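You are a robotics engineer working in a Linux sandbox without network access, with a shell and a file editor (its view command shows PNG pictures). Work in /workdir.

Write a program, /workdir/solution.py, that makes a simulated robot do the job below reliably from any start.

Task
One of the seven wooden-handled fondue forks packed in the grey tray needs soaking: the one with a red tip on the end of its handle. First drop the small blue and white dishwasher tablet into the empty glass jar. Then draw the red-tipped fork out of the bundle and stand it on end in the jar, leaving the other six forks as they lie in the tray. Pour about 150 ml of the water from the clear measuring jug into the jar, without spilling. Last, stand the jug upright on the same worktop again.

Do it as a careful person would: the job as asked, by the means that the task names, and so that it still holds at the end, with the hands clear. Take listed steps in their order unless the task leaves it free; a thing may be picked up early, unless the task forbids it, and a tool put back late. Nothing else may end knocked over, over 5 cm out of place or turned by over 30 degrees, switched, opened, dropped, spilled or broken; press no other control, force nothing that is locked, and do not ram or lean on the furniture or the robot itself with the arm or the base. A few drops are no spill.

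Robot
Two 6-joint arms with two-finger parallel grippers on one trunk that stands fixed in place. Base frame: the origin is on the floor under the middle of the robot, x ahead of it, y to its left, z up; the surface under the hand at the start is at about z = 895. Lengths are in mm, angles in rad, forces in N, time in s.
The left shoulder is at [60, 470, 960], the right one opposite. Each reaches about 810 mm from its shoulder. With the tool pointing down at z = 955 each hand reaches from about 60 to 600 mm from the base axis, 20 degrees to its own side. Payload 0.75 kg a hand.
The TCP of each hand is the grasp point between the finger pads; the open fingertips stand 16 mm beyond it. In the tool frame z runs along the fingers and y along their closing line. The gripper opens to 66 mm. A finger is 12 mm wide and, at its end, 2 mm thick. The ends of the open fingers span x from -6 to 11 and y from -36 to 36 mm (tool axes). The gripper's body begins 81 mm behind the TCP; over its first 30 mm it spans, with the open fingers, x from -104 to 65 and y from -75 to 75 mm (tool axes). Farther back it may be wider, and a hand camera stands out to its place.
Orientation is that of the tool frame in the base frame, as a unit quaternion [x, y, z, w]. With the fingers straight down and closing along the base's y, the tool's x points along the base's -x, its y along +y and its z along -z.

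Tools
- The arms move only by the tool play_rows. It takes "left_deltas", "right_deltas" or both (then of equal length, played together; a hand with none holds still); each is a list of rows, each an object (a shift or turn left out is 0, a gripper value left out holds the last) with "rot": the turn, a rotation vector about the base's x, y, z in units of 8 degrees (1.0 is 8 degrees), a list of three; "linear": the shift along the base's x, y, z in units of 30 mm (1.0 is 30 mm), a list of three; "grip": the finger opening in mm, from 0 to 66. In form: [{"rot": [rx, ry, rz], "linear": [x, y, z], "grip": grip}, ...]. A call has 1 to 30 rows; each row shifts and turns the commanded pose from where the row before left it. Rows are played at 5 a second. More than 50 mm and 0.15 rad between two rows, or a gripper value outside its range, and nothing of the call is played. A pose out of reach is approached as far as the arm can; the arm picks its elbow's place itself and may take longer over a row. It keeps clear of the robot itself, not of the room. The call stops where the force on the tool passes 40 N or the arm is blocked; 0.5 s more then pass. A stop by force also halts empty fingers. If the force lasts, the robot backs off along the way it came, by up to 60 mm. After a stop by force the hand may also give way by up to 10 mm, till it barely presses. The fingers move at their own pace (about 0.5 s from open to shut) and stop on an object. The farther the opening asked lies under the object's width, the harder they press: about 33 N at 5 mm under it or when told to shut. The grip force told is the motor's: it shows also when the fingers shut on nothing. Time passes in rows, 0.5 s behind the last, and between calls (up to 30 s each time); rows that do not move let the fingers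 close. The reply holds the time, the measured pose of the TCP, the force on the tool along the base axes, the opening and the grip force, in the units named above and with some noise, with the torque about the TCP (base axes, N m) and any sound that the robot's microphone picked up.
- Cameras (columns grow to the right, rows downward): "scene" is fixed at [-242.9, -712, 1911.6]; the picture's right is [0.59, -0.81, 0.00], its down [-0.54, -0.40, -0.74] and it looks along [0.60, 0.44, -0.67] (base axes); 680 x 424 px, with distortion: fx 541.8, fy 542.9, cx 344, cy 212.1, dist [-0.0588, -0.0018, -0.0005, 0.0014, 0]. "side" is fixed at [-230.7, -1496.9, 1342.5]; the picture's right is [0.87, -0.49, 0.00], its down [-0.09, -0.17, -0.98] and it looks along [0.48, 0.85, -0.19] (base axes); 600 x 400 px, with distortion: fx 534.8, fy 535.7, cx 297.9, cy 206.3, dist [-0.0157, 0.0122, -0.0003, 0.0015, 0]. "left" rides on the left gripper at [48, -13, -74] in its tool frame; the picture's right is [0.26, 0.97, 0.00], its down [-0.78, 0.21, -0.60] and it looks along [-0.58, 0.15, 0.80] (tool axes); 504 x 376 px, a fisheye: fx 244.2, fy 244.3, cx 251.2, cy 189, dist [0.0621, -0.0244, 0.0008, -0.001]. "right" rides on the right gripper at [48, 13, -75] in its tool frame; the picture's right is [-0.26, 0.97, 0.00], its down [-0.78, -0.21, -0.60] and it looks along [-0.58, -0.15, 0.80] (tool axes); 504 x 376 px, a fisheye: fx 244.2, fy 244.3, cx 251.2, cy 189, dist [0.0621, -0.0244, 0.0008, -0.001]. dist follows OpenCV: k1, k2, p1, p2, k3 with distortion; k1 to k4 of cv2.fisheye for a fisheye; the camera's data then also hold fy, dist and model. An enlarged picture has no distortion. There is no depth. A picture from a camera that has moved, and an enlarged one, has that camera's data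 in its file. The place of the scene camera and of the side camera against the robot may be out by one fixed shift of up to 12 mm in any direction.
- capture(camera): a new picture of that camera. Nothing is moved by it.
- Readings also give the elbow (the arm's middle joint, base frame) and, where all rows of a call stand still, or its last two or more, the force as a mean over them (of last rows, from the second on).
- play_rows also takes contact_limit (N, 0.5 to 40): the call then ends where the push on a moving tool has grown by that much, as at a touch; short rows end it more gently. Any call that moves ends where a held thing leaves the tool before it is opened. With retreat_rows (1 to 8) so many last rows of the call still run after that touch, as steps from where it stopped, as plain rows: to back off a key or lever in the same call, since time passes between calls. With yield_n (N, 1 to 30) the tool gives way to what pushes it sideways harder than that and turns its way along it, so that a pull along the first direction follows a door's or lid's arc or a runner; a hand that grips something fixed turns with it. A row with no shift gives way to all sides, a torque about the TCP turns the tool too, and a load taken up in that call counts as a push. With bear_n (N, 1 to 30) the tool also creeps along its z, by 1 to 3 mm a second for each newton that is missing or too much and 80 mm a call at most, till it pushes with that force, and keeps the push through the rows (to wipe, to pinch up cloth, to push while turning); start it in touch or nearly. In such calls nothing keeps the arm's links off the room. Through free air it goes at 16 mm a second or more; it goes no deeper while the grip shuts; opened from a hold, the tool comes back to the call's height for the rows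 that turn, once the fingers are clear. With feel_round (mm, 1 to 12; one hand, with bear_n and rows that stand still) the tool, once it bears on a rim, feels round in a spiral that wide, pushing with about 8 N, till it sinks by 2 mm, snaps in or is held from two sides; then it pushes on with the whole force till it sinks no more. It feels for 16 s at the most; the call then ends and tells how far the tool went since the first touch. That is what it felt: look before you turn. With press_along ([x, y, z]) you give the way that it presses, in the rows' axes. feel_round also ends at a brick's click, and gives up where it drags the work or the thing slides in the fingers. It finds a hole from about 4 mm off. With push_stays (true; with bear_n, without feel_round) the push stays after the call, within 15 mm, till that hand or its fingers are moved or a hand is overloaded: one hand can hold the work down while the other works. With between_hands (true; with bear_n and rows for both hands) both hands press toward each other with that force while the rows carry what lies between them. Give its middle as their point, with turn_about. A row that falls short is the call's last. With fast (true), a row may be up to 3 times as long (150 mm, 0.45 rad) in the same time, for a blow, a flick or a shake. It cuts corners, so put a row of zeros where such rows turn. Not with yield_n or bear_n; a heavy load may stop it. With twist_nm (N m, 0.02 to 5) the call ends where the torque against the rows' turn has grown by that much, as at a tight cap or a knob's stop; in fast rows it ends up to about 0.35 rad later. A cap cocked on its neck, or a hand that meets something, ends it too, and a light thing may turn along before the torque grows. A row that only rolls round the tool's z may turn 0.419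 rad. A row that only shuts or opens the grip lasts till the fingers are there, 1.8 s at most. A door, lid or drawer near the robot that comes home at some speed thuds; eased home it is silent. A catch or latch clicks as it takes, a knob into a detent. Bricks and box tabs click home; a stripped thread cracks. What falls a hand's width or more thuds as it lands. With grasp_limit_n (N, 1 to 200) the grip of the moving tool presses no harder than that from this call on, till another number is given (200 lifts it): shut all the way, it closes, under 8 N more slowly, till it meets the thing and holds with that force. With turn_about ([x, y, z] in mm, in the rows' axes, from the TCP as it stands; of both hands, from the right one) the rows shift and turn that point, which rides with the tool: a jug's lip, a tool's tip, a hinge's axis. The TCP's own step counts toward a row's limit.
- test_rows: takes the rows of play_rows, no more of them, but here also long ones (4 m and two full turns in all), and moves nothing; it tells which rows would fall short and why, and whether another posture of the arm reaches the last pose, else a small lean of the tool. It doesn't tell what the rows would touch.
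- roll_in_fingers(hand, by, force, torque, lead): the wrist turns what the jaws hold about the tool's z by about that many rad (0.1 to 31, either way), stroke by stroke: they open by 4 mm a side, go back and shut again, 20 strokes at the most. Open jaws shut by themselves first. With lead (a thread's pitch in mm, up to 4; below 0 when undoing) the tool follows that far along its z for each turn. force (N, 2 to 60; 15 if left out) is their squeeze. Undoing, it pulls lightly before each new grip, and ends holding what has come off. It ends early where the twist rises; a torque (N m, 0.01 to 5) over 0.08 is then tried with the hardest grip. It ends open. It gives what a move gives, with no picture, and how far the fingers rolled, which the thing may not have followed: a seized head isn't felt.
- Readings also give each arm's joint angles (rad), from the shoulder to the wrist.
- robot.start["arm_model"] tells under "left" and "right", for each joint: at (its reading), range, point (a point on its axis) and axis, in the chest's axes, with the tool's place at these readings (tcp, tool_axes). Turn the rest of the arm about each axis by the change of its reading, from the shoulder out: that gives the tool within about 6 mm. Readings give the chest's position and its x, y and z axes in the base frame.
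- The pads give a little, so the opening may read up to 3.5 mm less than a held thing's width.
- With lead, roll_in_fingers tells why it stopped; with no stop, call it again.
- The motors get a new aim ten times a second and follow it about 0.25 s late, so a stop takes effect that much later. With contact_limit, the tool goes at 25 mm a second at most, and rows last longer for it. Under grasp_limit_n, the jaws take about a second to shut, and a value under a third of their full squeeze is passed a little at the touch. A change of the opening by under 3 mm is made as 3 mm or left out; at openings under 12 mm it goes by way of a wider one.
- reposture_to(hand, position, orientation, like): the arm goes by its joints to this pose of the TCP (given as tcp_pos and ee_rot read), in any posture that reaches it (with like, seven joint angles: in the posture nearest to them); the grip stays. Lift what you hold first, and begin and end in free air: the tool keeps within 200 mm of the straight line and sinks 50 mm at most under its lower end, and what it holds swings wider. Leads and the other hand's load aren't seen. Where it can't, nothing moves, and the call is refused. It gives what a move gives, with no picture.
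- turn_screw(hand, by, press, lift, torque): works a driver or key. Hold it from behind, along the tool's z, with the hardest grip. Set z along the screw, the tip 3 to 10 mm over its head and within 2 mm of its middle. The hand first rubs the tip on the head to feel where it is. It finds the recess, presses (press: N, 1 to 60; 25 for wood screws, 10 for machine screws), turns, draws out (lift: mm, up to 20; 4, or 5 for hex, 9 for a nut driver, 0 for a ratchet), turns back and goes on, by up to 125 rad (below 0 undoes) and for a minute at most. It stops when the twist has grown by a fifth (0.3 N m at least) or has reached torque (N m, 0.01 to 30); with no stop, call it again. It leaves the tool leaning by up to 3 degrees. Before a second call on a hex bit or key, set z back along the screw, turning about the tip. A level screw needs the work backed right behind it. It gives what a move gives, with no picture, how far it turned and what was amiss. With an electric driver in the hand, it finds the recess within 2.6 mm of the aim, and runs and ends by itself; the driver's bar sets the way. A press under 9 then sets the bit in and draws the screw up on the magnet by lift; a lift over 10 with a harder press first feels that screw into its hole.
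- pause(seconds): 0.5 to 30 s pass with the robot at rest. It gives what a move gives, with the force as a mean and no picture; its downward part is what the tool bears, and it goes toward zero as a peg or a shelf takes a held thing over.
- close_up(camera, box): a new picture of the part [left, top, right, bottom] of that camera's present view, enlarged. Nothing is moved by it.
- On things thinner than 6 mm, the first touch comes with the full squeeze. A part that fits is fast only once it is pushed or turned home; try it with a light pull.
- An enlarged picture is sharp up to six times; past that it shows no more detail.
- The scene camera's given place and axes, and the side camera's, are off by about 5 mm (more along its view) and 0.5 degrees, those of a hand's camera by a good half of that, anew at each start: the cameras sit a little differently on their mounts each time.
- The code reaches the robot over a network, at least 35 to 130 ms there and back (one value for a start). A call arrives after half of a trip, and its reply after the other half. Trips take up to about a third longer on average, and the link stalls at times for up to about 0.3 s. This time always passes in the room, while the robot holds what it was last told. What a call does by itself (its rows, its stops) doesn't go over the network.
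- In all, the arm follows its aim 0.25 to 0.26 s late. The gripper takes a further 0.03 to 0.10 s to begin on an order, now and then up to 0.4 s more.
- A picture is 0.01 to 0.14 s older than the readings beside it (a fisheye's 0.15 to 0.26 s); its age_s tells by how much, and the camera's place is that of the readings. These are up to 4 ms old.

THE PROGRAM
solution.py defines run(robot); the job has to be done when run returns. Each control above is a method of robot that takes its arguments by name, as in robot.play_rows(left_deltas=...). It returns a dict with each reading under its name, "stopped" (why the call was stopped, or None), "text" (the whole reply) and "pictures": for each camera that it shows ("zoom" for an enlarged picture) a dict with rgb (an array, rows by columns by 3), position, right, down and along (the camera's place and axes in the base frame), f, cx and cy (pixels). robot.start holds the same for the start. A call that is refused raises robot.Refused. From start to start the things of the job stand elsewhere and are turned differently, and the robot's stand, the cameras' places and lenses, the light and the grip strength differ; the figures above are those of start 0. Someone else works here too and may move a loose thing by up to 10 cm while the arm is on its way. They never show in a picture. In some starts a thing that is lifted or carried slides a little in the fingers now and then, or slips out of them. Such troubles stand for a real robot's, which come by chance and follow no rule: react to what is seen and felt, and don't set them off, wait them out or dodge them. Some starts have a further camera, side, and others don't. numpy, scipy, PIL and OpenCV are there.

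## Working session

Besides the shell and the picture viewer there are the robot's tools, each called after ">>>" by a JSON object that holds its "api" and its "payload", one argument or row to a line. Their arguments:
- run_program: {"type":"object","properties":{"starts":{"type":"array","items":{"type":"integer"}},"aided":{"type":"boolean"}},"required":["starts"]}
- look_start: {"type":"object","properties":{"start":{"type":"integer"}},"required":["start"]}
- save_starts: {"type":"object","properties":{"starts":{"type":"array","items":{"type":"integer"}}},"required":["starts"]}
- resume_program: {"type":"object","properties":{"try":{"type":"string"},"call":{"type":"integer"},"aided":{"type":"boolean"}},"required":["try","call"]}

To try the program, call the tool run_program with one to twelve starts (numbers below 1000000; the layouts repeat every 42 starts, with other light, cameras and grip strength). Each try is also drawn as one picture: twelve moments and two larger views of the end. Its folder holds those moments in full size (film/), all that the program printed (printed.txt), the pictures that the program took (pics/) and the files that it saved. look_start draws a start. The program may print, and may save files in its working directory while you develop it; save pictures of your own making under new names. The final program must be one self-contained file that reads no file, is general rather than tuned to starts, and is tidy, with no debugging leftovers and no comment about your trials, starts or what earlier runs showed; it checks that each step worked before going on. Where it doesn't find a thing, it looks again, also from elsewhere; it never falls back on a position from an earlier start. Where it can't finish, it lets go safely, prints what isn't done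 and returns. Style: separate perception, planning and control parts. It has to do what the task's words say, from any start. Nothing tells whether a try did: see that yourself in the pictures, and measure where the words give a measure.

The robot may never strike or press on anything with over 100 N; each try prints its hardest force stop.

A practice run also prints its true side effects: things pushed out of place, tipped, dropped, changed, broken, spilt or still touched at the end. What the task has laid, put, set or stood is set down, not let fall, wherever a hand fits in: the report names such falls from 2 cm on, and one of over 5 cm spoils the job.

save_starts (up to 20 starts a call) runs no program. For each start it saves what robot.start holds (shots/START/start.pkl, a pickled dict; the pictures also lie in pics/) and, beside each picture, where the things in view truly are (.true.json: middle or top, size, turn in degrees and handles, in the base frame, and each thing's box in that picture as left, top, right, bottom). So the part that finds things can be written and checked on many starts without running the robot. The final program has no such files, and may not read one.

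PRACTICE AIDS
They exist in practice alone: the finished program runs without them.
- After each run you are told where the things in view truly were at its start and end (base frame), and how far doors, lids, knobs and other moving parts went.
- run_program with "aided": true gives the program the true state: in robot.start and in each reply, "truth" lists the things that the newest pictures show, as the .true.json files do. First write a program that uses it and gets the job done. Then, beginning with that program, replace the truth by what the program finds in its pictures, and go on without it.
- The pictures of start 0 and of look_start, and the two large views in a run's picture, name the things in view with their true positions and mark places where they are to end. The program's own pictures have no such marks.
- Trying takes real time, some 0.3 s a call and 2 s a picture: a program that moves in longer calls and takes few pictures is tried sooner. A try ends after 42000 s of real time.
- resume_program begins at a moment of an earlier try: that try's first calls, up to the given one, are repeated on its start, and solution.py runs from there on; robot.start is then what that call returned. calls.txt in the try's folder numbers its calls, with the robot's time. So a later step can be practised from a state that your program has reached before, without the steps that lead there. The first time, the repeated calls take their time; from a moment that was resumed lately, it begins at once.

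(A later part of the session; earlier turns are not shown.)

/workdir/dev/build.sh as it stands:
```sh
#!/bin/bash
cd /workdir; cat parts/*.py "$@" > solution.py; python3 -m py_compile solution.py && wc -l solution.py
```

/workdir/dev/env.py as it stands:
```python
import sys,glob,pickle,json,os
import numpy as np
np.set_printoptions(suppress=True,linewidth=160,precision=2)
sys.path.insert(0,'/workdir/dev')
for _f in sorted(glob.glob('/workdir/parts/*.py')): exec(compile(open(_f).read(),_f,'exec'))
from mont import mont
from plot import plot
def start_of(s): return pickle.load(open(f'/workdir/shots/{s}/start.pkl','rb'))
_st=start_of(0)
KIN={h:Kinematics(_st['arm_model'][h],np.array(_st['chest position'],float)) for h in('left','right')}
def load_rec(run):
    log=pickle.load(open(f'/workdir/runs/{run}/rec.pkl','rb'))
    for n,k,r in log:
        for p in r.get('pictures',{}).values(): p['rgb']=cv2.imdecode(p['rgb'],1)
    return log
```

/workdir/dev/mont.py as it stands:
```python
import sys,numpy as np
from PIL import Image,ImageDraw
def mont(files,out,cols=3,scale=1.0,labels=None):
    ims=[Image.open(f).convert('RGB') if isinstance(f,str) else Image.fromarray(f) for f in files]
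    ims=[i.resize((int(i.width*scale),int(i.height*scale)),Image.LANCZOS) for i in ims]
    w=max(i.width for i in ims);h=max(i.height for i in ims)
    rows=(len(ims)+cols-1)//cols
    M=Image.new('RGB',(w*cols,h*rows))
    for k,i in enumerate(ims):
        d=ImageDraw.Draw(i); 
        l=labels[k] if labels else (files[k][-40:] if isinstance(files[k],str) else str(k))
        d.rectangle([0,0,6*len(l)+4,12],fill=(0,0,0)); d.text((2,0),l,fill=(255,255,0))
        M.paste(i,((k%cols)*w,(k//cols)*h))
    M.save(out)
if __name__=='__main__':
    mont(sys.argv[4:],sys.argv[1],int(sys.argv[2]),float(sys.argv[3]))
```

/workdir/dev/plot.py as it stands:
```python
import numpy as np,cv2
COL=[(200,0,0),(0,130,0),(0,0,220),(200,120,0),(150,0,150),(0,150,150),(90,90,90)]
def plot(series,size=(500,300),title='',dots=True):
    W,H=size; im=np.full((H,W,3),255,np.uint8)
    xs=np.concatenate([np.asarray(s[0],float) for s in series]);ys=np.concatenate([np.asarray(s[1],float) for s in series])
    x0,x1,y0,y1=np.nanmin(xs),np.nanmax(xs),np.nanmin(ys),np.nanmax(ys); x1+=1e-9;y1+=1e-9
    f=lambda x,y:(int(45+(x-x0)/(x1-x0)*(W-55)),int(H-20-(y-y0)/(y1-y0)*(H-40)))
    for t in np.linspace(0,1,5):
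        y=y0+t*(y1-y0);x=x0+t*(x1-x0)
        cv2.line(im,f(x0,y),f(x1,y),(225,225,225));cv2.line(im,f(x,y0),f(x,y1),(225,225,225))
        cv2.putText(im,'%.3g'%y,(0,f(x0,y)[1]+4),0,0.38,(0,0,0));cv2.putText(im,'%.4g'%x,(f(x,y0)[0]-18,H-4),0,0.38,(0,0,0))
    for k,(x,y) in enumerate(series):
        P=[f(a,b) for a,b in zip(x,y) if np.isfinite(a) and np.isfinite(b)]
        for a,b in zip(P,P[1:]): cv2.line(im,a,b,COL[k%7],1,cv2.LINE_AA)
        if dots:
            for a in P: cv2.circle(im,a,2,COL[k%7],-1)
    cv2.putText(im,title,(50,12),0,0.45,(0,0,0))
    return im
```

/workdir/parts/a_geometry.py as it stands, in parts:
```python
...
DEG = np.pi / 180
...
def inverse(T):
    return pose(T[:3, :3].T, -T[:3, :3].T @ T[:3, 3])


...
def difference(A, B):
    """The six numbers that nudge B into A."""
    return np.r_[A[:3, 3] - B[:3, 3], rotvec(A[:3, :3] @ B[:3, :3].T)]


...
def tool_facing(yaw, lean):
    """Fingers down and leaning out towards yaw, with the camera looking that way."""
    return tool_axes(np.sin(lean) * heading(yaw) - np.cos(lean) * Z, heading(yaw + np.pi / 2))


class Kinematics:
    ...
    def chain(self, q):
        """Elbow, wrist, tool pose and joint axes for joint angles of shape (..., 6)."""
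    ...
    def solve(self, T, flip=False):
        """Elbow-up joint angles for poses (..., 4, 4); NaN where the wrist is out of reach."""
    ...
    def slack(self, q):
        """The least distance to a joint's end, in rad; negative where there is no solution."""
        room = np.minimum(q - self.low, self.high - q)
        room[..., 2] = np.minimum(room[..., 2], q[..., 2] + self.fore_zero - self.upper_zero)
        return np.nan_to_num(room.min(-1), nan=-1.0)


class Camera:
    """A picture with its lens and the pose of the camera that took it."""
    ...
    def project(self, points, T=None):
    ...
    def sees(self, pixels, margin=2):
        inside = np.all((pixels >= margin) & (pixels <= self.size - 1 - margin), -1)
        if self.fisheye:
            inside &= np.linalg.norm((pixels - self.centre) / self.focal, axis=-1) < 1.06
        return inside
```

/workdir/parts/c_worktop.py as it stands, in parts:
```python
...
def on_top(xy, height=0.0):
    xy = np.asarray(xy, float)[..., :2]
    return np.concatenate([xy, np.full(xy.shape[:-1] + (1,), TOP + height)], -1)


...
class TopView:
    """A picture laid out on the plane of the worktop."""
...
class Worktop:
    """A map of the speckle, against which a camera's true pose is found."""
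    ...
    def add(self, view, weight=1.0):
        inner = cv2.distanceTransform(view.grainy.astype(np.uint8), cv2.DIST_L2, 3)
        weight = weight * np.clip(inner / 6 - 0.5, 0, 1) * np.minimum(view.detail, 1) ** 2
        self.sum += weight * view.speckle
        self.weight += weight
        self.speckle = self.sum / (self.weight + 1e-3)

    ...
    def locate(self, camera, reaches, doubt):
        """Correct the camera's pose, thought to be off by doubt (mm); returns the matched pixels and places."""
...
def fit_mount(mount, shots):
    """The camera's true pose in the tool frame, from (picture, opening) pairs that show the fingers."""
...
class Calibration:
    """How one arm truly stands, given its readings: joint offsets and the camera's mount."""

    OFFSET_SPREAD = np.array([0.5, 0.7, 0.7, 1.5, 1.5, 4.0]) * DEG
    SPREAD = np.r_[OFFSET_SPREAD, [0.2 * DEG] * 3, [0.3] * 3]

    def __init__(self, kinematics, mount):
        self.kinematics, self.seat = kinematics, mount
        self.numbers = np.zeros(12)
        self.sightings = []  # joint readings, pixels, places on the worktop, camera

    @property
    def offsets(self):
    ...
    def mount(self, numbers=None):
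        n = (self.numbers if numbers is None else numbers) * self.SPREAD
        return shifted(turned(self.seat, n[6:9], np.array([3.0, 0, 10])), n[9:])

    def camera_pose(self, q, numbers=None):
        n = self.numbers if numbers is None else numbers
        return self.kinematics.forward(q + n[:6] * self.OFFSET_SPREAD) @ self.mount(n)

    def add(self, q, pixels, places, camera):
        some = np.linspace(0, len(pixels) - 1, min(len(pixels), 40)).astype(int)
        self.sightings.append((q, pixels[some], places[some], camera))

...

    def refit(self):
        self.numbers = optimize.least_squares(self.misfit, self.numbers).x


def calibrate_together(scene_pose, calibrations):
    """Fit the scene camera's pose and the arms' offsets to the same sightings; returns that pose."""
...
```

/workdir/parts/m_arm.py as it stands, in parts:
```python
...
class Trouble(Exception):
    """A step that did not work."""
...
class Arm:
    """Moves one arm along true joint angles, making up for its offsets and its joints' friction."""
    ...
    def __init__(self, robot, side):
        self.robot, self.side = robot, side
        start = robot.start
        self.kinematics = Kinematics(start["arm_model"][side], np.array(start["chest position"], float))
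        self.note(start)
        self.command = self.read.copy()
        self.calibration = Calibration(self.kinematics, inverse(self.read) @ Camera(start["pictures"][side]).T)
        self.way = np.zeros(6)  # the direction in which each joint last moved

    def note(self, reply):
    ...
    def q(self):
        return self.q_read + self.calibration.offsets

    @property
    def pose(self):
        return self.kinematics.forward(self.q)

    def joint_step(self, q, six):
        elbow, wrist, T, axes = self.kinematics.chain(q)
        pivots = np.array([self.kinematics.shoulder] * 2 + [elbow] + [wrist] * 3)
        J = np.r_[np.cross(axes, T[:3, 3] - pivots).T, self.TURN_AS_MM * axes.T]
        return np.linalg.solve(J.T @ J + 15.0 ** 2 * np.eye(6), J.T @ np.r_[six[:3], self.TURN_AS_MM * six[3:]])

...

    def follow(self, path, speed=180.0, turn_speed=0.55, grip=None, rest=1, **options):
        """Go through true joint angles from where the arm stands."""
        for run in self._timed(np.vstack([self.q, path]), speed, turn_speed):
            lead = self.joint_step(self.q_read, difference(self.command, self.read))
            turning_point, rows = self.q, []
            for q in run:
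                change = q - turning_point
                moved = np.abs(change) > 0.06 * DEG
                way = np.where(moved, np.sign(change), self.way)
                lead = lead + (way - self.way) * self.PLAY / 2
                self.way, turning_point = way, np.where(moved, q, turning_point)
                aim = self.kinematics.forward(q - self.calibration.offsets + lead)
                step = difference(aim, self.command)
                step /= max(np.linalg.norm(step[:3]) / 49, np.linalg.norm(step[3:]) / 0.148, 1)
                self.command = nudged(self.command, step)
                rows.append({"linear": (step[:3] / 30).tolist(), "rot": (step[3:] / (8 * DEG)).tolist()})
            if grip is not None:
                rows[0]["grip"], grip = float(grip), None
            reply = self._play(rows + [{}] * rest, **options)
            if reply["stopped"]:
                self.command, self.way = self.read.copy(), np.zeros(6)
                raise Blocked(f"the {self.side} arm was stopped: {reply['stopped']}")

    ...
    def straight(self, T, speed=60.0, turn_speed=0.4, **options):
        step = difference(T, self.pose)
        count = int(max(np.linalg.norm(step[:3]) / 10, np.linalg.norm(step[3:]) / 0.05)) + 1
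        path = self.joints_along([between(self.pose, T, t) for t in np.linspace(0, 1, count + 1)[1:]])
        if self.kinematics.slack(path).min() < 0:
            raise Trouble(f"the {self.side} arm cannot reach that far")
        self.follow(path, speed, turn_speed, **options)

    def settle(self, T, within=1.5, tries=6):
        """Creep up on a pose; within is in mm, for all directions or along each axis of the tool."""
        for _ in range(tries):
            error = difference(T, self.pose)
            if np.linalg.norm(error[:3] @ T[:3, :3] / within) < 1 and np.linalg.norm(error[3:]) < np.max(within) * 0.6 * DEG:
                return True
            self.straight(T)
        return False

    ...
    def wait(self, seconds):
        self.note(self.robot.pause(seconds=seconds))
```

```bash
cd /workdir && python3 - <<'E'
import re
p='parts/c_worktop.py'; s=open(p).read()
s=s.replace("SPREAD = np.r_[OFFSET_SPREAD, [0.2 * DEG] * 3, [0.3] * 3]","SPREAD = np.r_[OFFSET_SPREAD, [0.3 * DEG] * 3, [0.4] * 3]")
s=s.replace('''
    def refit(self):
        self.numbers = optimize.least_squares(self.misfit, self.numbers).x
''','')
open(p,'w').write(s)
p='parts/m_arm.py'; s=open(p).read()
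s=s.replace('''        self.way = np.zeros(6)  # the direction in which each joint last moved
''','''        self.trim = np.zeros(6)  # what the hand's camera last found the calibration to be out by
        self.way = np.zeros(6)  # the direction in which each joint last moved
''')
s=s.replace("return self.q_read + self.calibration.offsets\n","return self.q_read + self.calibration.offsets + self.trim\n")
s=s.replace("q - self.calibration.offsets + lead","q - self.calibration.offsets - self.trim + lead")
s=s.replace("grip=None, rest=1, **options):\n        \"\"\"Go","grip=None, rest=1, play=1.0, **options):\n        \"\"\"Go")
s=s.replace("* self.PLAY / 2\n","* self.PLAY * play / 2\n")
s=s.replace("            self.straight(T)\n        return False","            self.straight(T, play=0.7)\n        return False")
open(p,'w').write(s)
E
cat > parts/n_eyes.py <<'E'


# ======================================================================================
# Control: taking pictures
# ======================================================================================


class Eyes:
    """Takes pictures and works out where each was truly taken from."""

    # x, y, z, yaw, lean and opening of the left hand; the right hand mirrors them
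    SURVEY = [(320, 330, 1160, -0.3, 0.25, 66), (400, 330, 1170, -0.3, 0.6, 66),
              (350, 60, 1190, -0.2, 0.4, 66), (390, 130, 1150, -1.3, 0.25, 30)]
    PARK = (170, 700, 1170, 1.0, 0.1)

    def __init__(self, robot, arms):
        self.robot, self.arms = robot, arms
        self.scene = Camera(robot.start["pictures"]["scene"])
        self.worktop = None

    @staticmethod
    def posture(arm, x, y, z, yaw, lean):
        side = 1 if arm.side == "left" else -1
        return arm.kinematics.solve(pose(tool_facing(side * yaw, lean), [x, side * y, z]))

    def _enlarged(self, name, camera, low, high):
        """An enlarged part of a camera's view, with that camera's true pose."""
        box = [int(v) for v in (*np.maximum(low, 0), *np.minimum(high, camera.size))]
        zoom = Camera(self.robot.close_up(camera=name, box=box)["pictures"]["zoom"])
        zoom.T = camera.T @ inverse(camera.told) @ zoom.told
        return zoom

    def _around(self, name, camera, centre, radius):
        pixel = camera.project(centre)
        if not camera.sees(pixel):
            return []
        shape = np.ones(2) if camera.fisheye else camera.size / camera.size[1]
        half = np.minimum(shape * camera.focal * radius / np.linalg.norm(centre - camera.position), camera.size / 2)
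        low = np.clip(pixel - half, 0, camera.size - 2 * half)
        return [self._enlarged(name, camera, low, low + 2 * half)]

    def from_above(self, centre, radius):
        """A list of the scene camera's enlarged picture of a place; empty if it is out of view."""
        return self._around("scene", self.scene, centre, radius)

    def whole_worktop(self):
        """Enlarged pictures of the scene camera that together cover the worktop within reach."""
        cells = np.stack(np.meshgrid(np.arange(240, 760, 20), np.arange(-500, 420, 20)), -1).reshape(-1, 2)
        pixels = self.scene.project(on_top(cells))
        pixels = pixels[self.scene.sees(pixels)]
        first, span, tile = pixels.min(0), np.ptp(pixels, axis=0), self.scene.size / 2.6
        count = np.ceil(span / (tile - 12)).astype(int)
        zooms = []
        for index in np.ndindex(*count):
            low = np.clip(first + span * (np.array(index) + 0.5) / count - tile / 2, 0, self.scene.size - tile)
            if np.all((pixels > low + 8) & (pixels < low + tile - 8), 1).sum() > 12:
                zooms.append(self._enlarged("scene", self.scene, low, low + tile))
        return zooms

    def _shot(self, arm):
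        shot = self.robot.capture(camera=arm.side)["pictures"][arm.side]
        camera = Camera(shot)
        camera.T = arm.pose @ arm.calibration.mount()
        return shot, camera

    def from_hand(self, arm, centre=None, radius=None):
        """A list of the hand's picture and, for a given place, an enlarged one; trims the arm's calibration."""
        arm.wait(0.5)
        camera = self._shot(arm)[1]
        if self.worktop.locate(camera, (12, 3), 3):
            error = difference(camera.T @ inverse(arm.calibration.mount()), arm.pose)
            arm.trim = arm.trim + arm.joint_step(arm.q, error)
        return [camera] + ([] if centre is None else self._around(arm.side, camera, centre, radius))

    def survey(self):
        """Look over the worktop from above and with both hands, and calibrate on it; returns the pictures."""
        for arm in self.arms:
            arm.follow([self.posture(arm, *self.PARK)], grip=66)
        zooms = self.whole_worktop()
        self.worktop = Worktop([TopView(zoom) for zoom in zooms])
        taken = []
        for arm in self.arms:
            shots = []
            for *place, opening in self.SURVEY:
                arm.follow([self.posture(arm, *place)], grip=opening, rest=3)
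                shot, camera = self._shot(arm)
                shots.append((shot, arm.opening))
                sighting = self.worktop.locate(camera, (70, 6, 3), 30)
                if sighting:
                    arm.calibration.add(arm.q_read, *sighting, camera)
                taken.append((arm, arm.q_read, camera))
            arm.calibration.seat = fit_mount(arm.calibration.seat, shots)
            arm.follow([self.posture(arm, *self.PARK)], grip=66)
            if len(arm.calibration.sightings) < 2:
                raise Trouble(f"the {arm.side} hand's camera could not be calibrated on the worktop")
        self.scene.T = calibrate_together(self.scene.T, [arm.calibration for arm in self.arms])
        for zoom in zooms:
            zoom.T = self.scene.T @ inverse(self.scene.told) @ zoom.told
        self.worktop = Worktop([TopView(zoom) for zoom in zooms])
        for arm, q, camera in taken:
            camera.T = arm.calibration.camera_pose(q)
            self.worktop.locate(camera, (4,), 2)
        for _, _, camera in taken:
            self.worktop.add(TopView(camera), 0.3)
        return zooms + [camera for _, _, camera in taken]
E
cat > exp/e5.py <<'E'


def run(robot):
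    arms=[Arm(robot,h) for h in('right','left')]
    eyes=Eyes(robot,arms); cams=eyes.survey()
    print([len(a.calibration.sightings) for a in arms],len(cams))
    _pickle.dump([c.__dict__ for c in cams],open('views.pkl','wb'))
E
python3 - <<'E'
exec(open('/workdir/dev/env.py').read())
class A: side='left'; kinematics=KIN['left']
for p in Eyes.SURVEY+[Eyes.PARK+(0,)]:
    q=Eyes.posture(A,*p[:5]); print(q,KIN['left'].slack(q),np.linalg.norm(KIN['left'].chain(q)[1]-KIN['left'].shoulder))
E
dev/build.sh exp/e5.py dev/rec.py
```

```text
[-0.53 -0.32  1.59  0.06  1.63 -0.22] 0.5665421811301665 464.74495095588316
[-0.43 -0.31  1.64  0.08  1.22 -0.13] 0.9839744640529728 453.84057269612333
[-1.07   nan   nan   nan   nan   nan] -1.0 nan
[-0.74  0.34  0.81 -0.13  1.77  0.51] 0.429054333762912 577.1143343757619
[ 1.13 -0.34  1.55 -0.01  1.83  0.13] 0.3652763969927466 471.71768575806254
783 solution.py
```

```bash
cd /workdir && sed -i 's/(350, 60, 1190, -0.2, 0.4, 66), (390, 130, 1150, -1.3, 0.25, 30)/(330, 80, 1160, -0.35, 0.45, 66), (390, 140, 1140, -1.3, 0.25, 30)/' parts/n_eyes.py && python3 - <<'E'
exec(open('/workdir/dev/env.py').read())
class A: side='left'; kinematics=KIN['left']
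for p in Eyes.SURVEY+[Eyes.PARK+(0,)]:
    q=Eyes.posture(A,*p[:5]); print(q,KIN['left'].slack(q),np.linalg.norm(KIN['left'].chain(q)[1]-KIN['left'].shoulder))
E
dev/build.sh exp/e5.py dev/rec.py
```

```text
[-0.53 -0.32  1.59  0.06  1.63 -0.22] 0.5665421811301665 464.74495095588316
[-0.43 -0.31  1.64  0.08  1.22 -0.13] 0.9839744640529728 453.84057269612333
[-1.09  0.22  1.01  0.3   1.57 -0.69] 0.6307428524923882 556.4132307458175
[-0.73  0.29  0.93 -0.14  1.71  0.54] 0.49026519021736736 565.4583462487069
[ 1.13 -0.34  1.55 -0.01  1.83  0.13] 0.3652763969927466 471.71768575806254
783 solution.py
```

>>> {"api": "run_program", "payload": {
  "starts": [42,85,129,176,227,273,317,361,409,459],
  "aided": true
}}

```text
start 42: the program ran to its end; ended at 53 s after 24 calls; force stops 0; side effects: none; picture: runs/018_start42/film.png
truly, at the start (base frame, mm): dishwasher tablet middle [302.0, 86.0, 902.0], turned 83.0 degrees; empty jar middle [394.0, 157.0, 957.0], turned -179.0 degrees; fondue fork middle [370.0, -170.0, 916.0], turned -90.0 degrees; empty jar top [394.0, 157.0, 901.0], turned -179.0 degrees; measuring jug middle [599.0, -163.0, 965.0], turned -165.0 degrees; right worktop top [480.0, -250.0, 895.0], turned -90.0 degrees; fondue fork middle [349.0, -170.0, 916.0], turned -90.0 degrees; fondue fork middle [391.0, -170.0, 916.0], turned -90.0 degrees; thermometer button middle [366.0, -582.0, 917.0], slid to -0.0 (shut 0.0, open 5.0); probe thermometer middle [402.0, -681.0, 904.0], turned -160.0 degrees; kettle switch middle [603.0, -438.0, 933.0], turned to 0.0 degrees (shut 0.0, open 14.0); fork tray middle [370.0, -173.0, 910.0], turned 0.0 degrees; kettle lid middle [701.0, -385.0, 1110.0], turned to -0.0 degrees (shut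 0.0, open 82.0); top utensil drawer middle [495.0, -505.0, 796.0], slid to 0.0 (shut 0.0, open 410.0); fondue fork middle [307.0, -170.0, 916.0], turned -90.0 degrees; fondue fork middle [328.0, -170.0, 916.0], turned -90.0 degrees
truly, at the end (base frame, mm): dishwasher tablet middle [302.0, 86.0, 902.0], turned 83.0 degrees; empty jar middle [394.0, 157.0, 957.0], turned -179.0 degrees; fondue fork middle [370.0, -170.0, 916.0], turned -90.0 degrees; empty jar top [394.0, 157.0, 901.0], turned -179.0 degrees; measuring jug middle [599.0, -163.0, 965.0], turned -165.0 degrees; right worktop top [480.0, -250.0, 895.0], turned -90.0 degrees; fondue fork middle [349.0, -170.0, 916.0], turned -90.0 degrees; fondue fork middle [391.0, -170.0, 916.0], turned -90.0 degrees; thermometer button middle [366.0, -582.0, 917.0], slid to -0.0 (shut 0.0, open 5.0); probe thermometer middle [402.0, -681.0, 904.0], turned -160.0 degrees; cooker front left knob middle [280.0, -870.0, 857.0], turned to 180.0 degrees (shut 180.0, open 0.0); cooker back left knob middle [280.0, -974.0, 857.0], turned to 180.0 degrees (shut 180.0, open 0.0)
truly, parts that move: thermometer button slides from 0 (shut) to 5 (open) mm: -0 at the start, -0 to -0 on the way, -0 at the end; kettle switch turns from 0 (shut) to 14 (open) degrees: 0 at the start, 0 to 0 on the way, 0 at the end; kettle lid turns from 0 (shut) to 82 (open) degrees: -0 at the start, -0 to -0 on the way, -0 at the end; top utensil drawer slides from 0 (shut) to 410 (open) mm: 0 at the start, 0 to 0 on the way, 0 at the end; cooker front left knob turns from 180 (shut) to 0 (open) degrees: 180 at the start, 180 to 180 on the way, 180 at the end; cooker back left knob turns from 180 (shut) to 0 (open) degrees: 180 at the start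, 180 to 180 on the way, 180 at the end; tap spout turns from -25 (shut) to 55 (open) degrees: 0 at the start, 0 to 0 on the way, 0 at the end; top cutlery drawer slides from 0 (shut) to 410 (open) mm: 0 at the start, 0 to 0 on the way, 0 at the end
[4, 4] 12

start 85: the program ran to its end; ended at 52 s after 26 calls; force stops 0; side effects: none; picture: runs/018_start85/film.png
truly, at the start (base frame, mm): dishwasher tablet middle [395.0, 9.0, 902.0], turned -46.0 degrees; empty jar middle [499.0, 21.0, 957.0], turned 119.0 degrees; fondue fork middle [370.0, -240.0, 916.0], turned -90.0 degrees; empty jar top [499.0, 21.0, 901.0], turned 119.0 degrees; measuring jug middle [636.0, -216.0, 965.0], turned -118.0 degrees; right worktop top [480.0, -350.0, 895.0], turned -90.0 degrees; fondue fork middle [349.0, -240.0, 916.0], turned -90.0 degrees; fondue fork middle [391.0, -240.0, 916.0], turned -90.0 degrees; thermometer button middle [366.0, -682.0, 917.0], slid to -0.0 (shut 0.0, open 5.0); fork tray middle [370.0, -243.0, 910.0], turned 0.0 degrees; probe thermometer middle [402.0, -781.0, 904.0], turned -160.0 degrees; fondue fork middle [307.0, -240.0, 916.0], turned -90.0 degrees; fondue fork middle [328.0, -240.0, 916.0], turned -90.0 degrees; fondue fork middle [412.0, -240.0, 916.0], turned -90.0 degrees; kettle switch middle [603.0, -538.0, 933.0], turned to 0.0 degrees (shut 0.0, open 14.0); fondue fork middle [433.0, -240.0, 916.0], turned -90.0 degrees
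truly, at the end (base frame, mm): dishwasher tablet middle [395.0, 9.0, 902.0], turned -46.0 degrees; empty jar middle [499.0, 21.0, 957.0], turned 119.0 degrees; fondue fork middle [370.0, -240.0, 916.0], turned -90.0 degrees; empty jar top [499.0, 21.0, 901.0], turned 119.0 degrees; measuring jug middle [636.0, -216.0, 965.0], turned -118.0 degrees; right worktop top [480.0, -350.0, 895.0], turned -90.0 degrees; fondue fork middle [349.0, -240.0, 916.0], turned -90.0 degrees; fondue fork middle [391.0, -240.0, 916.0], turned -90.0 degrees; thermometer button middle [366.0, -682.0, 917.0], slid to -0.0 (shut 0.0, open 5.0); probe thermometer middle [402.0, -781.0, 904.0], turned -160.0 degrees; cooker front left knob middle [280.0, -970.0, 857.0], turned to 180.0 degrees (shut 180.0, open 0.0)
truly, parts that move: thermometer button slides from 0 (shut) to 5 (open) mm: -0 at the start, -0 to -0 on the way, -0 at the end; kettle switch turns from 0 (shut) to 14 (open) degrees: 0 at the start, 0 to 0 on the way, 0 at the end; tap spout turns from -25 (shut) to 55 (open) degrees: 0 at the start, 0 to 0 on the way, 0 at the end; cooker front left knob turns from 180 (shut) to 0 (open) degrees: 180 at the start, 180 to 180 on the way, 180 at the end; kettle lid turns from 0 (shut) to 82 (open) degrees: -0 at the start, -0 to -0 on the way, -0 at the end; top cutlery drawer slides from 0 (shut) to 410 (open) mm: 0 at the start, 0 to 0 on the way, 0 at the end; kitchen tap lever turns from 0 (shut) to 32 (open) degrees: -0 at the start, -0 to -0 on the way, -0 at the end; compost bucket handle turns from 0 (shut) to 170 (open) degrees: -0 at the start, -0 to -0 on the way, -0 at the end
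[4, 4] 14

start 129: the program ran to its end; ended at 52 s after 24 calls; force stops 0; side effects: none; picture: runs/018_start129/film.png
truly, at the start (base frame, mm): dishwasher tablet middle [297.0, 117.0, 902.0], turned -129.0 degrees; empty jar middle [477.0, 44.0, 957.0], turned -172.0 degrees; fondue fork middle [320.0, -94.0, 916.0], turned -90.0 degrees; empty jar top [477.0, 44.0, 901.0], turned -172.0 degrees; measuring jug middle [481.0, -117.0, 965.0], turned -81.0 degrees; right worktop top [430.0, -300.0, 895.0], turned -90.0 degrees; fondue fork middle [299.0, -94.0, 916.0], turned -90.0 degrees; fondue fork middle [341.0, -94.0, 916.0], turned -90.0 degrees; thermometer button middle [316.0, -632.0, 917.0], slid to -0.0 (shut 0.0, open 5.0); probe thermometer middle [352.0, -731.0, 904.0], turned -160.0 degrees; kettle switch middle [553.0, -488.0, 933.0], turned to 0.0 degrees (shut 0.0, open 14.0); kettle lid middle [651.0, -435.0, 1110.0], turned to -0.0 degrees (shut 0.0, open 82.0); tap spout middle [605.0, 640.0, 1033.0], turned to 0.0 degrees (shut -25.0, open 55.0); kettle middle [650.0, -463.0, 1009.0], turned -90.0 degrees; top utensil drawer middle [445.0, -555.0, 796.0], slid to 0.0 (shut 0.0, open 410.0); kettle base middle [650.0, -432.0, 906.0], turned -90.0 degrees
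truly, at the end (base frame, mm): dishwasher tablet middle [297.0, 117.0, 902.0], turned -129.0 degrees; empty jar middle [477.0, 44.0, 957.0], turned -172.0 degrees; fondue fork middle [320.0, -94.0, 916.0], turned -90.0 degrees; empty jar top [477.0, 44.0, 901.0], turned -172.0 degrees; measuring jug middle [481.0, -117.0, 965.0], turned -81.0 degrees; right worktop top [430.0, -300.0, 895.0], turned -90.0 degrees; fondue fork middle [299.0, -94.0, 916.0], turned -90.0 degrees; fondue fork middle [341.0, -94.0, 916.0], turned -90.0 degrees; thermometer button middle [316.0, -632.0, 917.0], slid to -0.0 (shut 0.0, open 5.0); probe thermometer middle [352.0, -731.0, 904.0], turned -160.0 degrees; cooker front left knob middle [230.0, -920.0, 857.0], turned to 180.0 degrees (shut 180.0, open 0.0)
truly, parts that move: thermometer button slides from 0 (shut) to 5 (open) mm: -0 at the start, -0 to -0 on the way, -0 at the end; kettle switch turns from 0 (shut) to 14 (open) degrees: 0 at the start, 0 to 0 on the way, 0 at the end; kettle lid turns from 0 (shut) to 82 (open) degrees: -0 at the start, -0 to -0 on the way, -0 at the end; tap spout turns from -25 (shut) to 55 (open) degrees: 0 at the start, 0 to 0 on the way, 0 at the end; top utensil drawer slides from 0 (shut) to 410 (open) mm: 0 at the start, 0 to 0 on the way, 0 at the end; cooker front left knob turns from 180 (shut) to 0 (open) degrees: 180 at the start, 180 to 180 on the way, 180 at the end; kitchen tap lever turns from 0 (shut) to 32 (open) degrees: -0 at the start, -0 to -0 on the way, -0 at the end; top cutlery drawer slides from 0 (shut) to 410 (open) mm: 0 at the start, 0 to 0 on the way, 0 at the end
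[4, 4] 12

start 176: the program ran to its end; ended at 55 s after 26 calls; force stops 0; side effects: none; picture: runs/018_start176/film.png
truly, at the start (base frame, mm): dishwasher tablet middle [363.0, 249.0, 902.0], turned 165.0 degrees; empty jar middle [517.0, 230.0, 957.0], turned 3.0 degrees; fondue fork middle [370.0, 79.0, 916.0], turned -90.0 degrees; empty jar top [517.0, 230.0, 901.0], turned 3.0 degrees; measuring jug middle [532.0, 67.0, 965.0], turned 79.0 degrees; right worktop top [480.0, -250.0, 895.0], turned -90.0 degrees; fondue fork middle [349.0, 79.0, 916.0], turned -90.0 degrees; fondue fork middle [391.0, 79.0, 916.0], turned -90.0 degrees; thermometer button middle [366.0, -582.0, 917.0], slid to -0.0 (shut 0.0, open 5.0); probe thermometer middle [402.0, -681.0, 904.0], turned -160.0 degrees; fondue fork middle [307.0, 79.0, 916.0], turned -90.0 degrees; fondue fork middle [328.0, 79.0, 916.0], turned -90.0 degrees; fondue fork middle [412.0, 79.0, 916.0], turned -90.0 degrees; fondue fork middle [433.0, 79.0, 916.0], turned -90.0 degrees; fork tray middle [370.0, 76.0, 910.0], turned 0.0 degrees; kettle switch middle [603.0, -438.0, 933.0], turned to 0.0 degrees (shut 0.0, open 14.0)
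truly, at the end (base frame, mm): dishwasher tablet middle [363.0, 249.0, 902.0], turned 165.0 degrees; empty jar middle [517.0, 230.0, 957.0], turned 3.0 degrees; fondue fork middle [370.0, 79.0, 916.0], turned -90.0 degrees; empty jar top [517.0, 230.0, 901.0], turned 3.0 degrees; measuring jug middle [532.0, 67.0, 965.0], turned 79.0 degrees; right worktop top [480.0, -250.0, 895.0], turned -90.0 degrees; fondue fork middle [349.0, 79.0, 916.0], turned -90.0 degrees; fondue fork middle [391.0, 79.0, 916.0], turned -90.0 degrees; thermometer button middle [366.0, -582.0, 917.0], slid to -0.0 (shut 0.0, open 5.0); probe thermometer middle [402.0, -681.0, 904.0], turned -160.0 degrees; cooker front left knob middle [280.0, -870.0, 857.0], turned to 180.0 degrees (shut 180.0, open 0.0); cooker back left knob middle [280.0, -974.0, 857.0], turned to 180.0 degrees (shut 180.0, open 0.0)
truly, parts that move: thermometer button slides from 0 (shut) to 5 (open) mm: -0 at the start, -0 to -0 on the way, -0 at the end; kettle switch turns from 0 (shut) to 14 (open) degrees: 0 at the start, 0 to 0 on the way, 0 at the end; cooker front left knob turns from 180 (shut) to 0 (open) degrees: 180 at the start, 180 to 180 on the way, 180 at the end; cooker back left knob turns from 180 (shut) to 0 (open) degrees: 180 at the start, 180 to 180 on the way, 180 at the end; kettle lid turns from 0 (shut) to 82 (open) degrees: -0 at the start, -0 to -0 on the way, -0 at the end; top utensil drawer slides from 0 (shut) to 410 (open) mm: 0 at the start, 0 to 0 on the way, 0 at the end; top cutlery drawer slides from 0 (shut) to 410 (open) mm: 0 at the start, 0 to 0 on the way, 0 at the end
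[4, 4] 14

start 227: the program ran to its end; ended at 54 s after 26 calls; force stops 0; side effects: none; picture: runs/018_start227/film.png
truly, at the start (base frame, mm): dishwasher tablet middle [274.0, -147.0, 902.0], turned -82.0 degrees; empty jar middle [479.0, -27.0, 957.0], turned -93.0 degrees; fondue fork middle [320.0, -300.0, 916.0], turned -90.0 degrees; empty jar top [479.0, -27.0, 901.0], turned -93.0 degrees; measuring jug middle [565.0, -235.0, 965.0], turned 63.0 degrees; right worktop top [430.0, -300.0, 895.0], turned -90.0 degrees; fondue fork middle [299.0, -300.0, 916.0], turned -90.0 degrees; fondue fork middle [341.0, -300.0, 916.0], turned -90.0 degrees; fondue fork middle [278.0, -300.0, 916.0], turned -90.0 degrees; fondue fork middle [257.0, -300.0, 916.0], turned -90.0 degrees; fondue fork middle [362.0, -300.0, 916.0], turned -90.0 degrees; fondue fork middle [383.0, -300.0, 916.0], turned -90.0 degrees; fork tray middle [320.0, -303.0, 910.0], turned 0.0 degrees; tap spout middle [605.0, 640.0, 1033.0], turned to 0.0 degrees (shut -25.0, open 55.0); kitchen tap lever middle [714.0, 601.0, 1085.0], turned to -0.0 degrees (shut 0.0, open 32.0)
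truly, at the end (base frame, mm): dishwasher tablet middle [274.0, -147.0, 902.0], turned -82.0 degrees; empty jar middle [479.0, -27.0, 957.0], turned -93.0 degrees; fondue fork middle [320.0, -300.0, 916.0], turned -90.0 degrees; empty jar top [479.0, -27.0, 901.0], turned -93.0 degrees; measuring jug middle [565.0, -235.0, 965.0], turned 63.0 degrees; right worktop top [430.0, -300.0, 895.0], turned -90.0 degrees; fondue fork middle [299.0, -300.0, 916.0], turned -90.0 degrees; fondue fork middle [341.0, -300.0, 916.0], turned -90.0 degrees; thermometer button middle [316.0, -632.0, 917.0], slid to -0.0 (shut 0.0, open 5.0); probe thermometer middle [352.0, -731.0, 904.0], turned -160.0 degrees; cooker front left knob middle [230.0, -920.0, 857.0], turned to 180.0 degrees (shut 180.0, open 0.0)
truly, parts that move: tap spout turns from -25 (shut) to 55 (open) degrees: 0 at the start, 0 to 0 on the way, 0 at the end; kitchen tap lever turns from 0 (shut) to 32 (open) degrees: -0 at the start, -0 to -0 on the way, -0 at the end; thermometer button slides from 0 (shut) to 5 (open) mm: -0 at the start, -0 to -0 on the way, -0 at the end; cooker front left knob turns from 180 (shut) to 0 (open) degrees: 180 at the start, 180 to 180 on the way, 180 at the end; kettle lid turns from 0 (shut) to 82 (open) degrees: -0 at the start, -0 to -0 on the way, -0 at the end; kettle switch turns from 0 (shut) to 14 (open) degrees: 0 at the start, 0 to 0 on the way, 0 at the end; top cutlery drawer slides from 0 (shut) to 410 (open) mm: 0 at the start, 0 to 0 on the way, 0 at the end; compost bucket handle turns from 0 (shut) to 170 (open) degrees: -0 at the start, -0 to -0 on the way, -0 at the end
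[4, 4] 14

start 273: the program ran to its end; ended at 55 s after 24 calls; force stops 0; side effects: none; picture: runs/018_start273/film.png
truly, at the start (base frame, mm): dishwasher tablet middle [252.0, -182.0, 902.0], turned -97.0 degrees; empty jar middle [340.0, -58.0, 957.0], turned -134.0 degrees; fondue fork middle [320.0, -361.0, 916.0], turned -90.0 degrees; empty jar top [340.0, -58.0, 901.0], turned -134.0 degrees; measuring jug middle [603.0, -239.0, 965.0], turned 172.0 degrees; right worktop top [430.0, -350.0, 895.0], turned -90.0 degrees; fondue fork middle [299.0, -361.0, 916.0], turned -90.0 degrees; fondue fork middle [341.0, -361.0, 916.0], turned -90.0 degrees; fondue fork middle [278.0, -361.0, 916.0], turned -90.0 degrees; fondue fork middle [257.0, -361.0, 916.0], turned -90.0 degrees; fondue fork middle [362.0, -361.0, 916.0], turned -90.0 degrees; fondue fork middle [383.0, -361.0, 916.0], turned -90.0 degrees; fork tray middle [320.0, -364.0, 910.0], turned 0.0 degrees; tap spout middle [605.0, 590.0, 1033.0], turned to 0.0 degrees (shut -25.0, open 55.0); kettle lid middle [650.0, -486.0, 1110.0], turned to -0.0 degrees (shut 0.0, open 82.0); kitchen tap lever middle [714.0, 551.0, 1085.0], turned to -0.0 degrees (shut 0.0, open 32.0)
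truly, at the end (base frame, mm): dishwasher tablet middle [252.0, -182.0, 902.0], turned -97.0 degrees; empty jar middle [340.0, -58.0, 957.0], turned -134.0 degrees; fondue fork middle [320.0, -361.0, 916.0], turned -90.0 degrees; empty jar top [340.0, -58.0, 901.0], turned -134.0 degrees; measuring jug middle [603.0, -239.0, 965.0], turned 172.0 degrees; right worktop top [430.0, -350.0, 895.0], turned -90.0 degrees; fondue fork middle [299.0, -361.0, 916.0], turned -90.0 degrees; fondue fork middle [341.0, -361.0, 916.0], turned -90.0 degrees; thermometer button middle [316.0, -682.0, 917.0], slid to -0.0 (shut 0.0, open 5.0); probe thermometer middle [352.0, -781.0, 904.0], turned -160.0 degrees; cooker front left knob middle [230.0, -970.0, 857.0], turned to 180.0 degrees (shut 180.0, open 0.0)
truly, parts that move: tap spout turns from -25 (shut) to 55 (open) degrees: 0 at the start, 0 to 0 on the way, 0 at the end; kettle lid turns from 0 (shut) to 82 (open) degrees: -0 at the start, -0 to -0 on the way, -0 at the end; kitchen tap lever turns from 0 (shut) to 32 (open) degrees: -0 at the start, -0 to -0 on the way, -0 at the end; thermometer button slides from 0 (shut) to 5 (open) mm: -0 at the start, -0 to -0 on the way, -0 at the end; cooker front left knob turns from 180 (shut) to 0 (open) degrees: 180 at the start, 180 to 180 on the way, 180 at the end; kettle switch turns from 0 (shut) to 14 (open) degrees: 0 at the start, 0 to 0 on the way, 0 at the end; top cutlery drawer slides from 0 (shut) to 410 (open) mm: 0 at the start, 0 to 0 on the way, 0 at the end; compost bucket handle turns from 0 (shut) to 170 (open) degrees: -0 at the start, -0 to -0 on the way, -0 at the end
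[4, 4] 12

start 317: the program ran to its end; ended at 52 s after 24 calls; force stops 0; side effects: none; picture: runs/018_start317/film.png
truly, at the start (base frame, mm): dishwasher tablet middle [244.0, -69.0, 902.0], turned -170.0 degrees; empty jar middle [293.0, 44.0, 957.0], turned 137.0 degrees; fondue fork middle [320.0, -238.0, 916.0], turned -90.0 degrees; empty jar top [293.0, 44.0, 901.0], turned 137.0 degrees; measuring jug middle [602.0, -261.0, 965.0], turned -14.0 degrees; right worktop top [430.0, -300.0, 895.0], turned -90.0 degrees; fondue fork middle [299.0, -238.0, 916.0], turned -90.0 degrees; fondue fork middle [341.0, -238.0, 916.0], turned -90.0 degrees; thermometer button middle [316.0, -632.0, 917.0], slid to -0.0 (shut 0.0, open 5.0); probe thermometer middle [352.0, -731.0, 904.0], turned -160.0 degrees; kettle switch middle [553.0, -488.0, 933.0], turned to 0.0 degrees (shut 0.0, open 14.0); fork tray middle [320.0, -241.0, 910.0], turned 0.0 degrees; kettle lid middle [651.0, -435.0, 1110.0], turned to -0.0 degrees (shut 0.0, open 82.0); fondue fork middle [278.0, -238.0, 916.0], turned -90.0 degrees; fondue fork middle [257.0, -238.0, 916.0], turned -90.0 degrees; fondue fork middle [362.0, -238.0, 916.0], turned -90.0 degrees
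truly, at the end (base frame, mm): dishwasher tablet middle [244.0, -69.0, 902.0], turned -170.0 degrees; empty jar middle [293.0, 44.0, 957.0], turned 137.0 degrees; fondue fork middle [320.0, -238.0, 916.0], turned -90.0 degrees; empty jar top [293.0, 44.0, 901.0], turned 137.0 degrees; measuring jug middle [602.0, -261.0, 965.0], turned -14.0 degrees; right worktop top [430.0, -300.0, 895.0], turned -90.0 degrees; fondue fork middle [299.0, -238.0, 916.0], turned -90.0 degrees; fondue fork middle [341.0, -238.0, 916.0], turned -90.0 degrees; thermometer button middle [316.0, -632.0, 917.0], slid to -0.0 (shut 0.0, open 5.0); probe thermometer middle [352.0, -731.0, 904.0], turned -160.0 degrees; cooker front left knob middle [230.0, -920.0, 857.0], turned to 180.0 degrees (shut 180.0, open 0.0)
truly, parts that move: thermometer button slides from 0 (shut) to 5 (open) mm: -0 at the start, -0 to -0 on the way, -0 at the end; kettle switch turns from 0 (shut) to 14 (open) degrees: 0 at the start, 0 to 0 on the way, 0 at the end; kettle lid turns from 0 (shut) to 82 (open) degrees: -0 at the start, -0 to -0 on the way, -0 at the end; tap spout turns from -25 (shut) to 55 (open) degrees: 0 at the start, 0 to 0 on the way, 0 at the end; cooker front left knob turns from 180 (shut) to 0 (open) degrees: 180 at the start, 180 to 180 on the way, 180 at the end; kitchen tap lever turns from 0 (shut) to 32 (open) degrees: -0 at the start, -0 to -0 on the way, -0 at the end; top cutlery drawer slides from 0 (shut) to 410 (open) mm: 0 at the start, 0 to 0 on the way, 0 at the end; compost bucket handle turns from 0 (shut) to 170 (open) degrees: -0 at the start, -0 to -0 on the way, -0 at the end
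[4, 4] 12

start 361: the program ran to its end; ended at 53 s after 24 calls; force stops 0; side effects: none; picture: runs/018_start361/film.png
truly, at the start (base frame, mm): dishwasher tablet middle [286.0, -132.0, 902.0], turned -67.0 degrees; empty jar middle [518.0, -173.0, 957.0], turned -117.0 degrees; fondue fork middle [320.0, -346.0, 916.0], turned -90.0 degrees; empty jar top [518.0, -173.0, 901.0], turned -117.0 degrees; measuring jug middle [468.0, -376.0, 965.0], turned 95.0 degrees; right worktop top [430.0, -350.0, 895.0], turned -90.0 degrees; fondue fork middle [299.0, -346.0, 916.0], turned -90.0 degrees; fondue fork middle [341.0, -346.0, 916.0], turned -90.0 degrees; fondue fork middle [278.0, -346.0, 916.0], turned -90.0 degrees; fondue fork middle [257.0, -346.0, 916.0], turned -90.0 degrees; fondue fork middle [362.0, -346.0, 916.0], turned -90.0 degrees; fondue fork middle [383.0, -346.0, 916.0], turned -90.0 degrees; fork tray middle [320.0, -349.0, 910.0], turned 0.0 degrees; tap spout middle [605.0, 590.0, 1033.0], turned to 0.0 degrees (shut -25.0, open 55.0); kitchen tap lever middle [714.0, 552.0, 1085.0], turned to -0.0 degrees (shut 0.0, open 32.0); kettle lid middle [651.0, -485.0, 1110.0], turned to -0.0 degrees (shut 0.0, open 82.0)
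truly, at the end (base frame, mm): dishwasher tablet middle [286.0, -132.0, 902.0], turned -67.0 degrees; empty jar middle [518.0, -173.0, 957.0], turned -117.0 degrees; fondue fork middle [320.0, -346.0, 916.0], turned -90.0 degrees; empty jar top [518.0, -173.0, 901.0], turned -117.0 degrees; measuring jug middle [468.0, -376.0, 965.0], turned 95.0 degrees; right worktop top [430.0, -350.0, 895.0], turned -90.0 degrees; fondue fork middle [299.0, -346.0, 916.0], turned -90.0 degrees; fondue fork middle [341.0, -346.0, 916.0], turned -90.0 degrees; thermometer button middle [316.0, -682.0, 917.0], slid to -0.0 (shut 0.0, open 5.0); probe thermometer middle [352.0, -781.0, 904.0], turned -160.0 degrees; cooker front left knob middle [230.0, -970.0, 857.0], turned to 180.0 degrees (shut 180.0, open 0.0)
truly, parts that move: tap spout turns from -25 (shut) to 55 (open) degrees: 0 at the start, 0 to 0 on the way, 0 at the end; kitchen tap lever turns from 0 (shut) to 32 (open) degrees: -0 at the start, -0 to -0 on the way, -0 at the end; kettle lid turns from 0 (shut) to 82 (open) degrees: -0 at the start, -0 to -0 on the way, -0 at the end; thermometer button slides from 0 (shut) to 5 (open) mm: -0 at the start, -0 to -0 on the way, -0 at the end; cooker front left knob turns from 180 (shut) to 0 (open) degrees: 180 at the start, 180 to 180 on the way, 180 at the end; kettle switch turns from 0 (shut) to 14 (open) degrees: 0 at the start, 0 to 0 on the way, 0 at the end; top cutlery drawer slides from 0 (shut) to 410 (open) mm: 0 at the start, 0 to 0 on the way, 0 at the end; soap pump slides from 0 (shut) to 12 (open) mm: -0 at the start, -0 to -0 on the way, -0 at the end
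[4, 4] 12

start 409: the program ran to its end; ended at 53 s after 24 calls; force stops 0; side effects: none; picture: runs/018_start409/film.png
truly, at the start (base frame, mm): dishwasher tablet middle [269.0, 94.0, 902.0], turned 113.0 degrees; empty jar middle [487.0, 182.0, 957.0], turned 84.0 degrees; fondue fork middle [320.0, -77.0, 916.0], turned -90.0 degrees; empty jar top [487.0, 182.0, 901.0], turned 84.0 degrees; measuring jug middle [511.0, 30.0, 965.0], turned 12.0 degrees; right worktop top [430.0, -300.0, 895.0], turned -90.0 degrees; fondue fork middle [299.0, -77.0, 916.0], turned -90.0 degrees; fondue fork middle [341.0, -77.0, 916.0], turned -90.0 degrees; thermometer button middle [316.0, -632.0, 917.0], slid to -0.0 (shut 0.0, open 5.0); probe thermometer middle [352.0, -731.0, 904.0], turned -160.0 degrees; kettle switch middle [553.0, -488.0, 933.0], turned to 0.0 degrees (shut 0.0, open 14.0); kettle lid middle [651.0, -435.0, 1110.0], turned to -0.0 degrees (shut 0.0, open 82.0); tap spout middle [605.0, 640.0, 1033.0], turned to 0.0 degrees (shut -25.0, open 55.0); kettle middle [650.0, -463.0, 1009.0], turned -90.0 degrees; top utensil drawer middle [445.0, -555.0, 796.0], slid to 0.0 (shut 0.0, open 410.0); kettle base middle [650.0, -432.0, 906.0], turned -90.0 degrees
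truly, at the end (base frame, mm): dishwasher tablet middle [269.0, 94.0, 902.0], turned 113.0 degrees; empty jar middle [487.0, 182.0, 957.0], turned 84.0 degrees; fondue fork middle [320.0, -77.0, 916.0], turned -90.0 degrees; empty jar top [487.0, 182.0, 901.0], turned 84.0 degrees; measuring jug middle [511.0, 30.0, 965.0], turned 12.0 degrees; right worktop top [430.0, -300.0, 895.0], turned -90.0 degrees; fondue fork middle [299.0, -77.0, 916.0], turned -90.0 degrees; fondue fork middle [341.0, -77.0, 916.0], turned -90.0 degrees; thermometer button middle [316.0, -632.0, 917.0], slid to -0.0 (shut 0.0, open 5.0); probe thermometer middle [352.0, -731.0, 904.0], turned -160.0 degrees; cooker front left knob middle [230.0, -920.0, 857.0], turned to 180.0 degrees (shut 180.0, open 0.0)
truly, parts that move: thermometer button slides from 0 (shut) to 5 (open) mm: -0 at the start, -0 to -0 on the way, -0 at the end; kettle switch turns from 0 (shut) to 14 (open) degrees: 0 at the start, 0 to 0 on the way, 0 at the end; kettle lid turns from 0 (shut) to 82 (open) degrees: -0 at the start, -0 to -0 on the way, -0 at the end; tap spout turns from -25 (shut) to 55 (open) degrees: 0 at the start, 0 to 0 on the way, 0 at the end; top utensil drawer slides from 0 (shut) to 410 (open) mm: 0 at the start, 0 to 0 on the way, 0 at the end; cooker front left knob turns from 180 (shut) to 0 (open) degrees: 180 at the start, 180 to 180 on the way, 180 at the end; kitchen tap lever turns from 0 (shut) to 32 (open) degrees: -0 at the start, -0 to -0 on the way, -0 at the end; top cutlery drawer slides from 0 (shut) to 410 (open) mm: 0 at the start, 0 to 0 on the way, 0 at the end
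[4, 4] 12

start 459: the program ran to its end; ended at 53 s after 26 calls; force stops 0; side effects: none; picture: runs/018_start459/film.png
truly, at the start (base frame, mm): dishwasher tablet middle [455.0, -117.0, 902.0], turned 134.0 degrees; empty jar middle [394.0, 13.0, 957.0], turned -127.0 degrees; fondue fork middle [370.0, -284.0, 916.0], turned -90.0 degrees; empty jar top [394.0, 13.0, 901.0], turned -127.0 degrees; measuring jug middle [583.0, -184.0, 965.0], turned -2.0 degrees; right worktop top [480.0, -350.0, 895.0], turned -90.0 degrees; fondue fork middle [349.0, -284.0, 916.0], turned -90.0 degrees; fondue fork middle [391.0, -284.0, 916.0], turned -90.0 degrees; fork tray middle [370.0, -287.0, 910.0], turned 0.0 degrees; thermometer button middle [366.0, -682.0, 917.0], slid to -0.0 (shut 0.0, open 5.0); fondue fork middle [307.0, -284.0, 916.0], turned -90.0 degrees; fondue fork middle [328.0, -284.0, 916.0], turned -90.0 degrees; fondue fork middle [412.0, -284.0, 916.0], turned -90.0 degrees; fondue fork middle [433.0, -284.0, 916.0], turned -90.0 degrees; probe thermometer middle [402.0, -781.0, 904.0], turned -160.0 degrees; kettle switch middle [603.0, -538.0, 933.0], turned to 0.0 degrees (shut 0.0, open 14.0)
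truly, at the end (base frame, mm): dishwasher tablet middle [455.0, -117.0, 902.0], turned 134.0 degrees; empty jar middle [394.0, 13.0, 957.0], turned -127.0 degrees; fondue fork middle [370.0, -284.0, 916.0], turned -90.0 degrees; empty jar top [394.0, 13.0, 901.0], turned -127.0 degrees; measuring jug middle [583.0, -184.0, 965.0], turned -2.0 degrees; right worktop top [480.0, -350.0, 895.0], turned -90.0 degrees; fondue fork middle [349.0, -284.0, 916.0], turned -90.0 degrees; fondue fork middle [391.0, -284.0, 916.0], turned -90.0 degrees; thermometer button middle [366.0, -682.0, 917.0], slid to -0.0 (shut 0.0, open 5.0); probe thermometer middle [402.0, -781.0, 904.0], turned -160.0 degrees; cooker front left knob middle [280.0, -970.0, 857.0], turned to 180.0 degrees (shut 180.0, open 0.0)
truly, parts that move: thermometer button slides from 0 (shut) to 5 (open) mm: -0 at the start, -0 to -0 on the way, -0 at the end; kettle switch turns from 0 (shut) to 14 (open) degrees: 0 at the start, 0 to 0 on the way, 0 at the end; tap spout turns from -25 (shut) to 55 (open) degrees: 0 at the start, 0 to 0 on the way, 0 at the end; cooker front left knob turns from 180 (shut) to 0 (open) degrees: 180 at the start, 180 to 180 on the way, 180 at the end; kettle lid turns from 0 (shut) to 82 (open) degrees: -0 at the start, -0 to -0 on the way, -0 at the end; top cutlery drawer slides from 0 (shut) to 410 (open) mm: 0 at the start, 0 to 0 on the way, 0 at the end; compost bucket handle turns from 0 (shut) to 170 (open) degrees: -0 at the start, -0 to -0 on the way, -0 at the end; kitchen tap lever turns from 0 (shut) to 32 (open) degrees: -0 at the start, -0 to -0 on the way, -0 at the end
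[4, 4] 14
```

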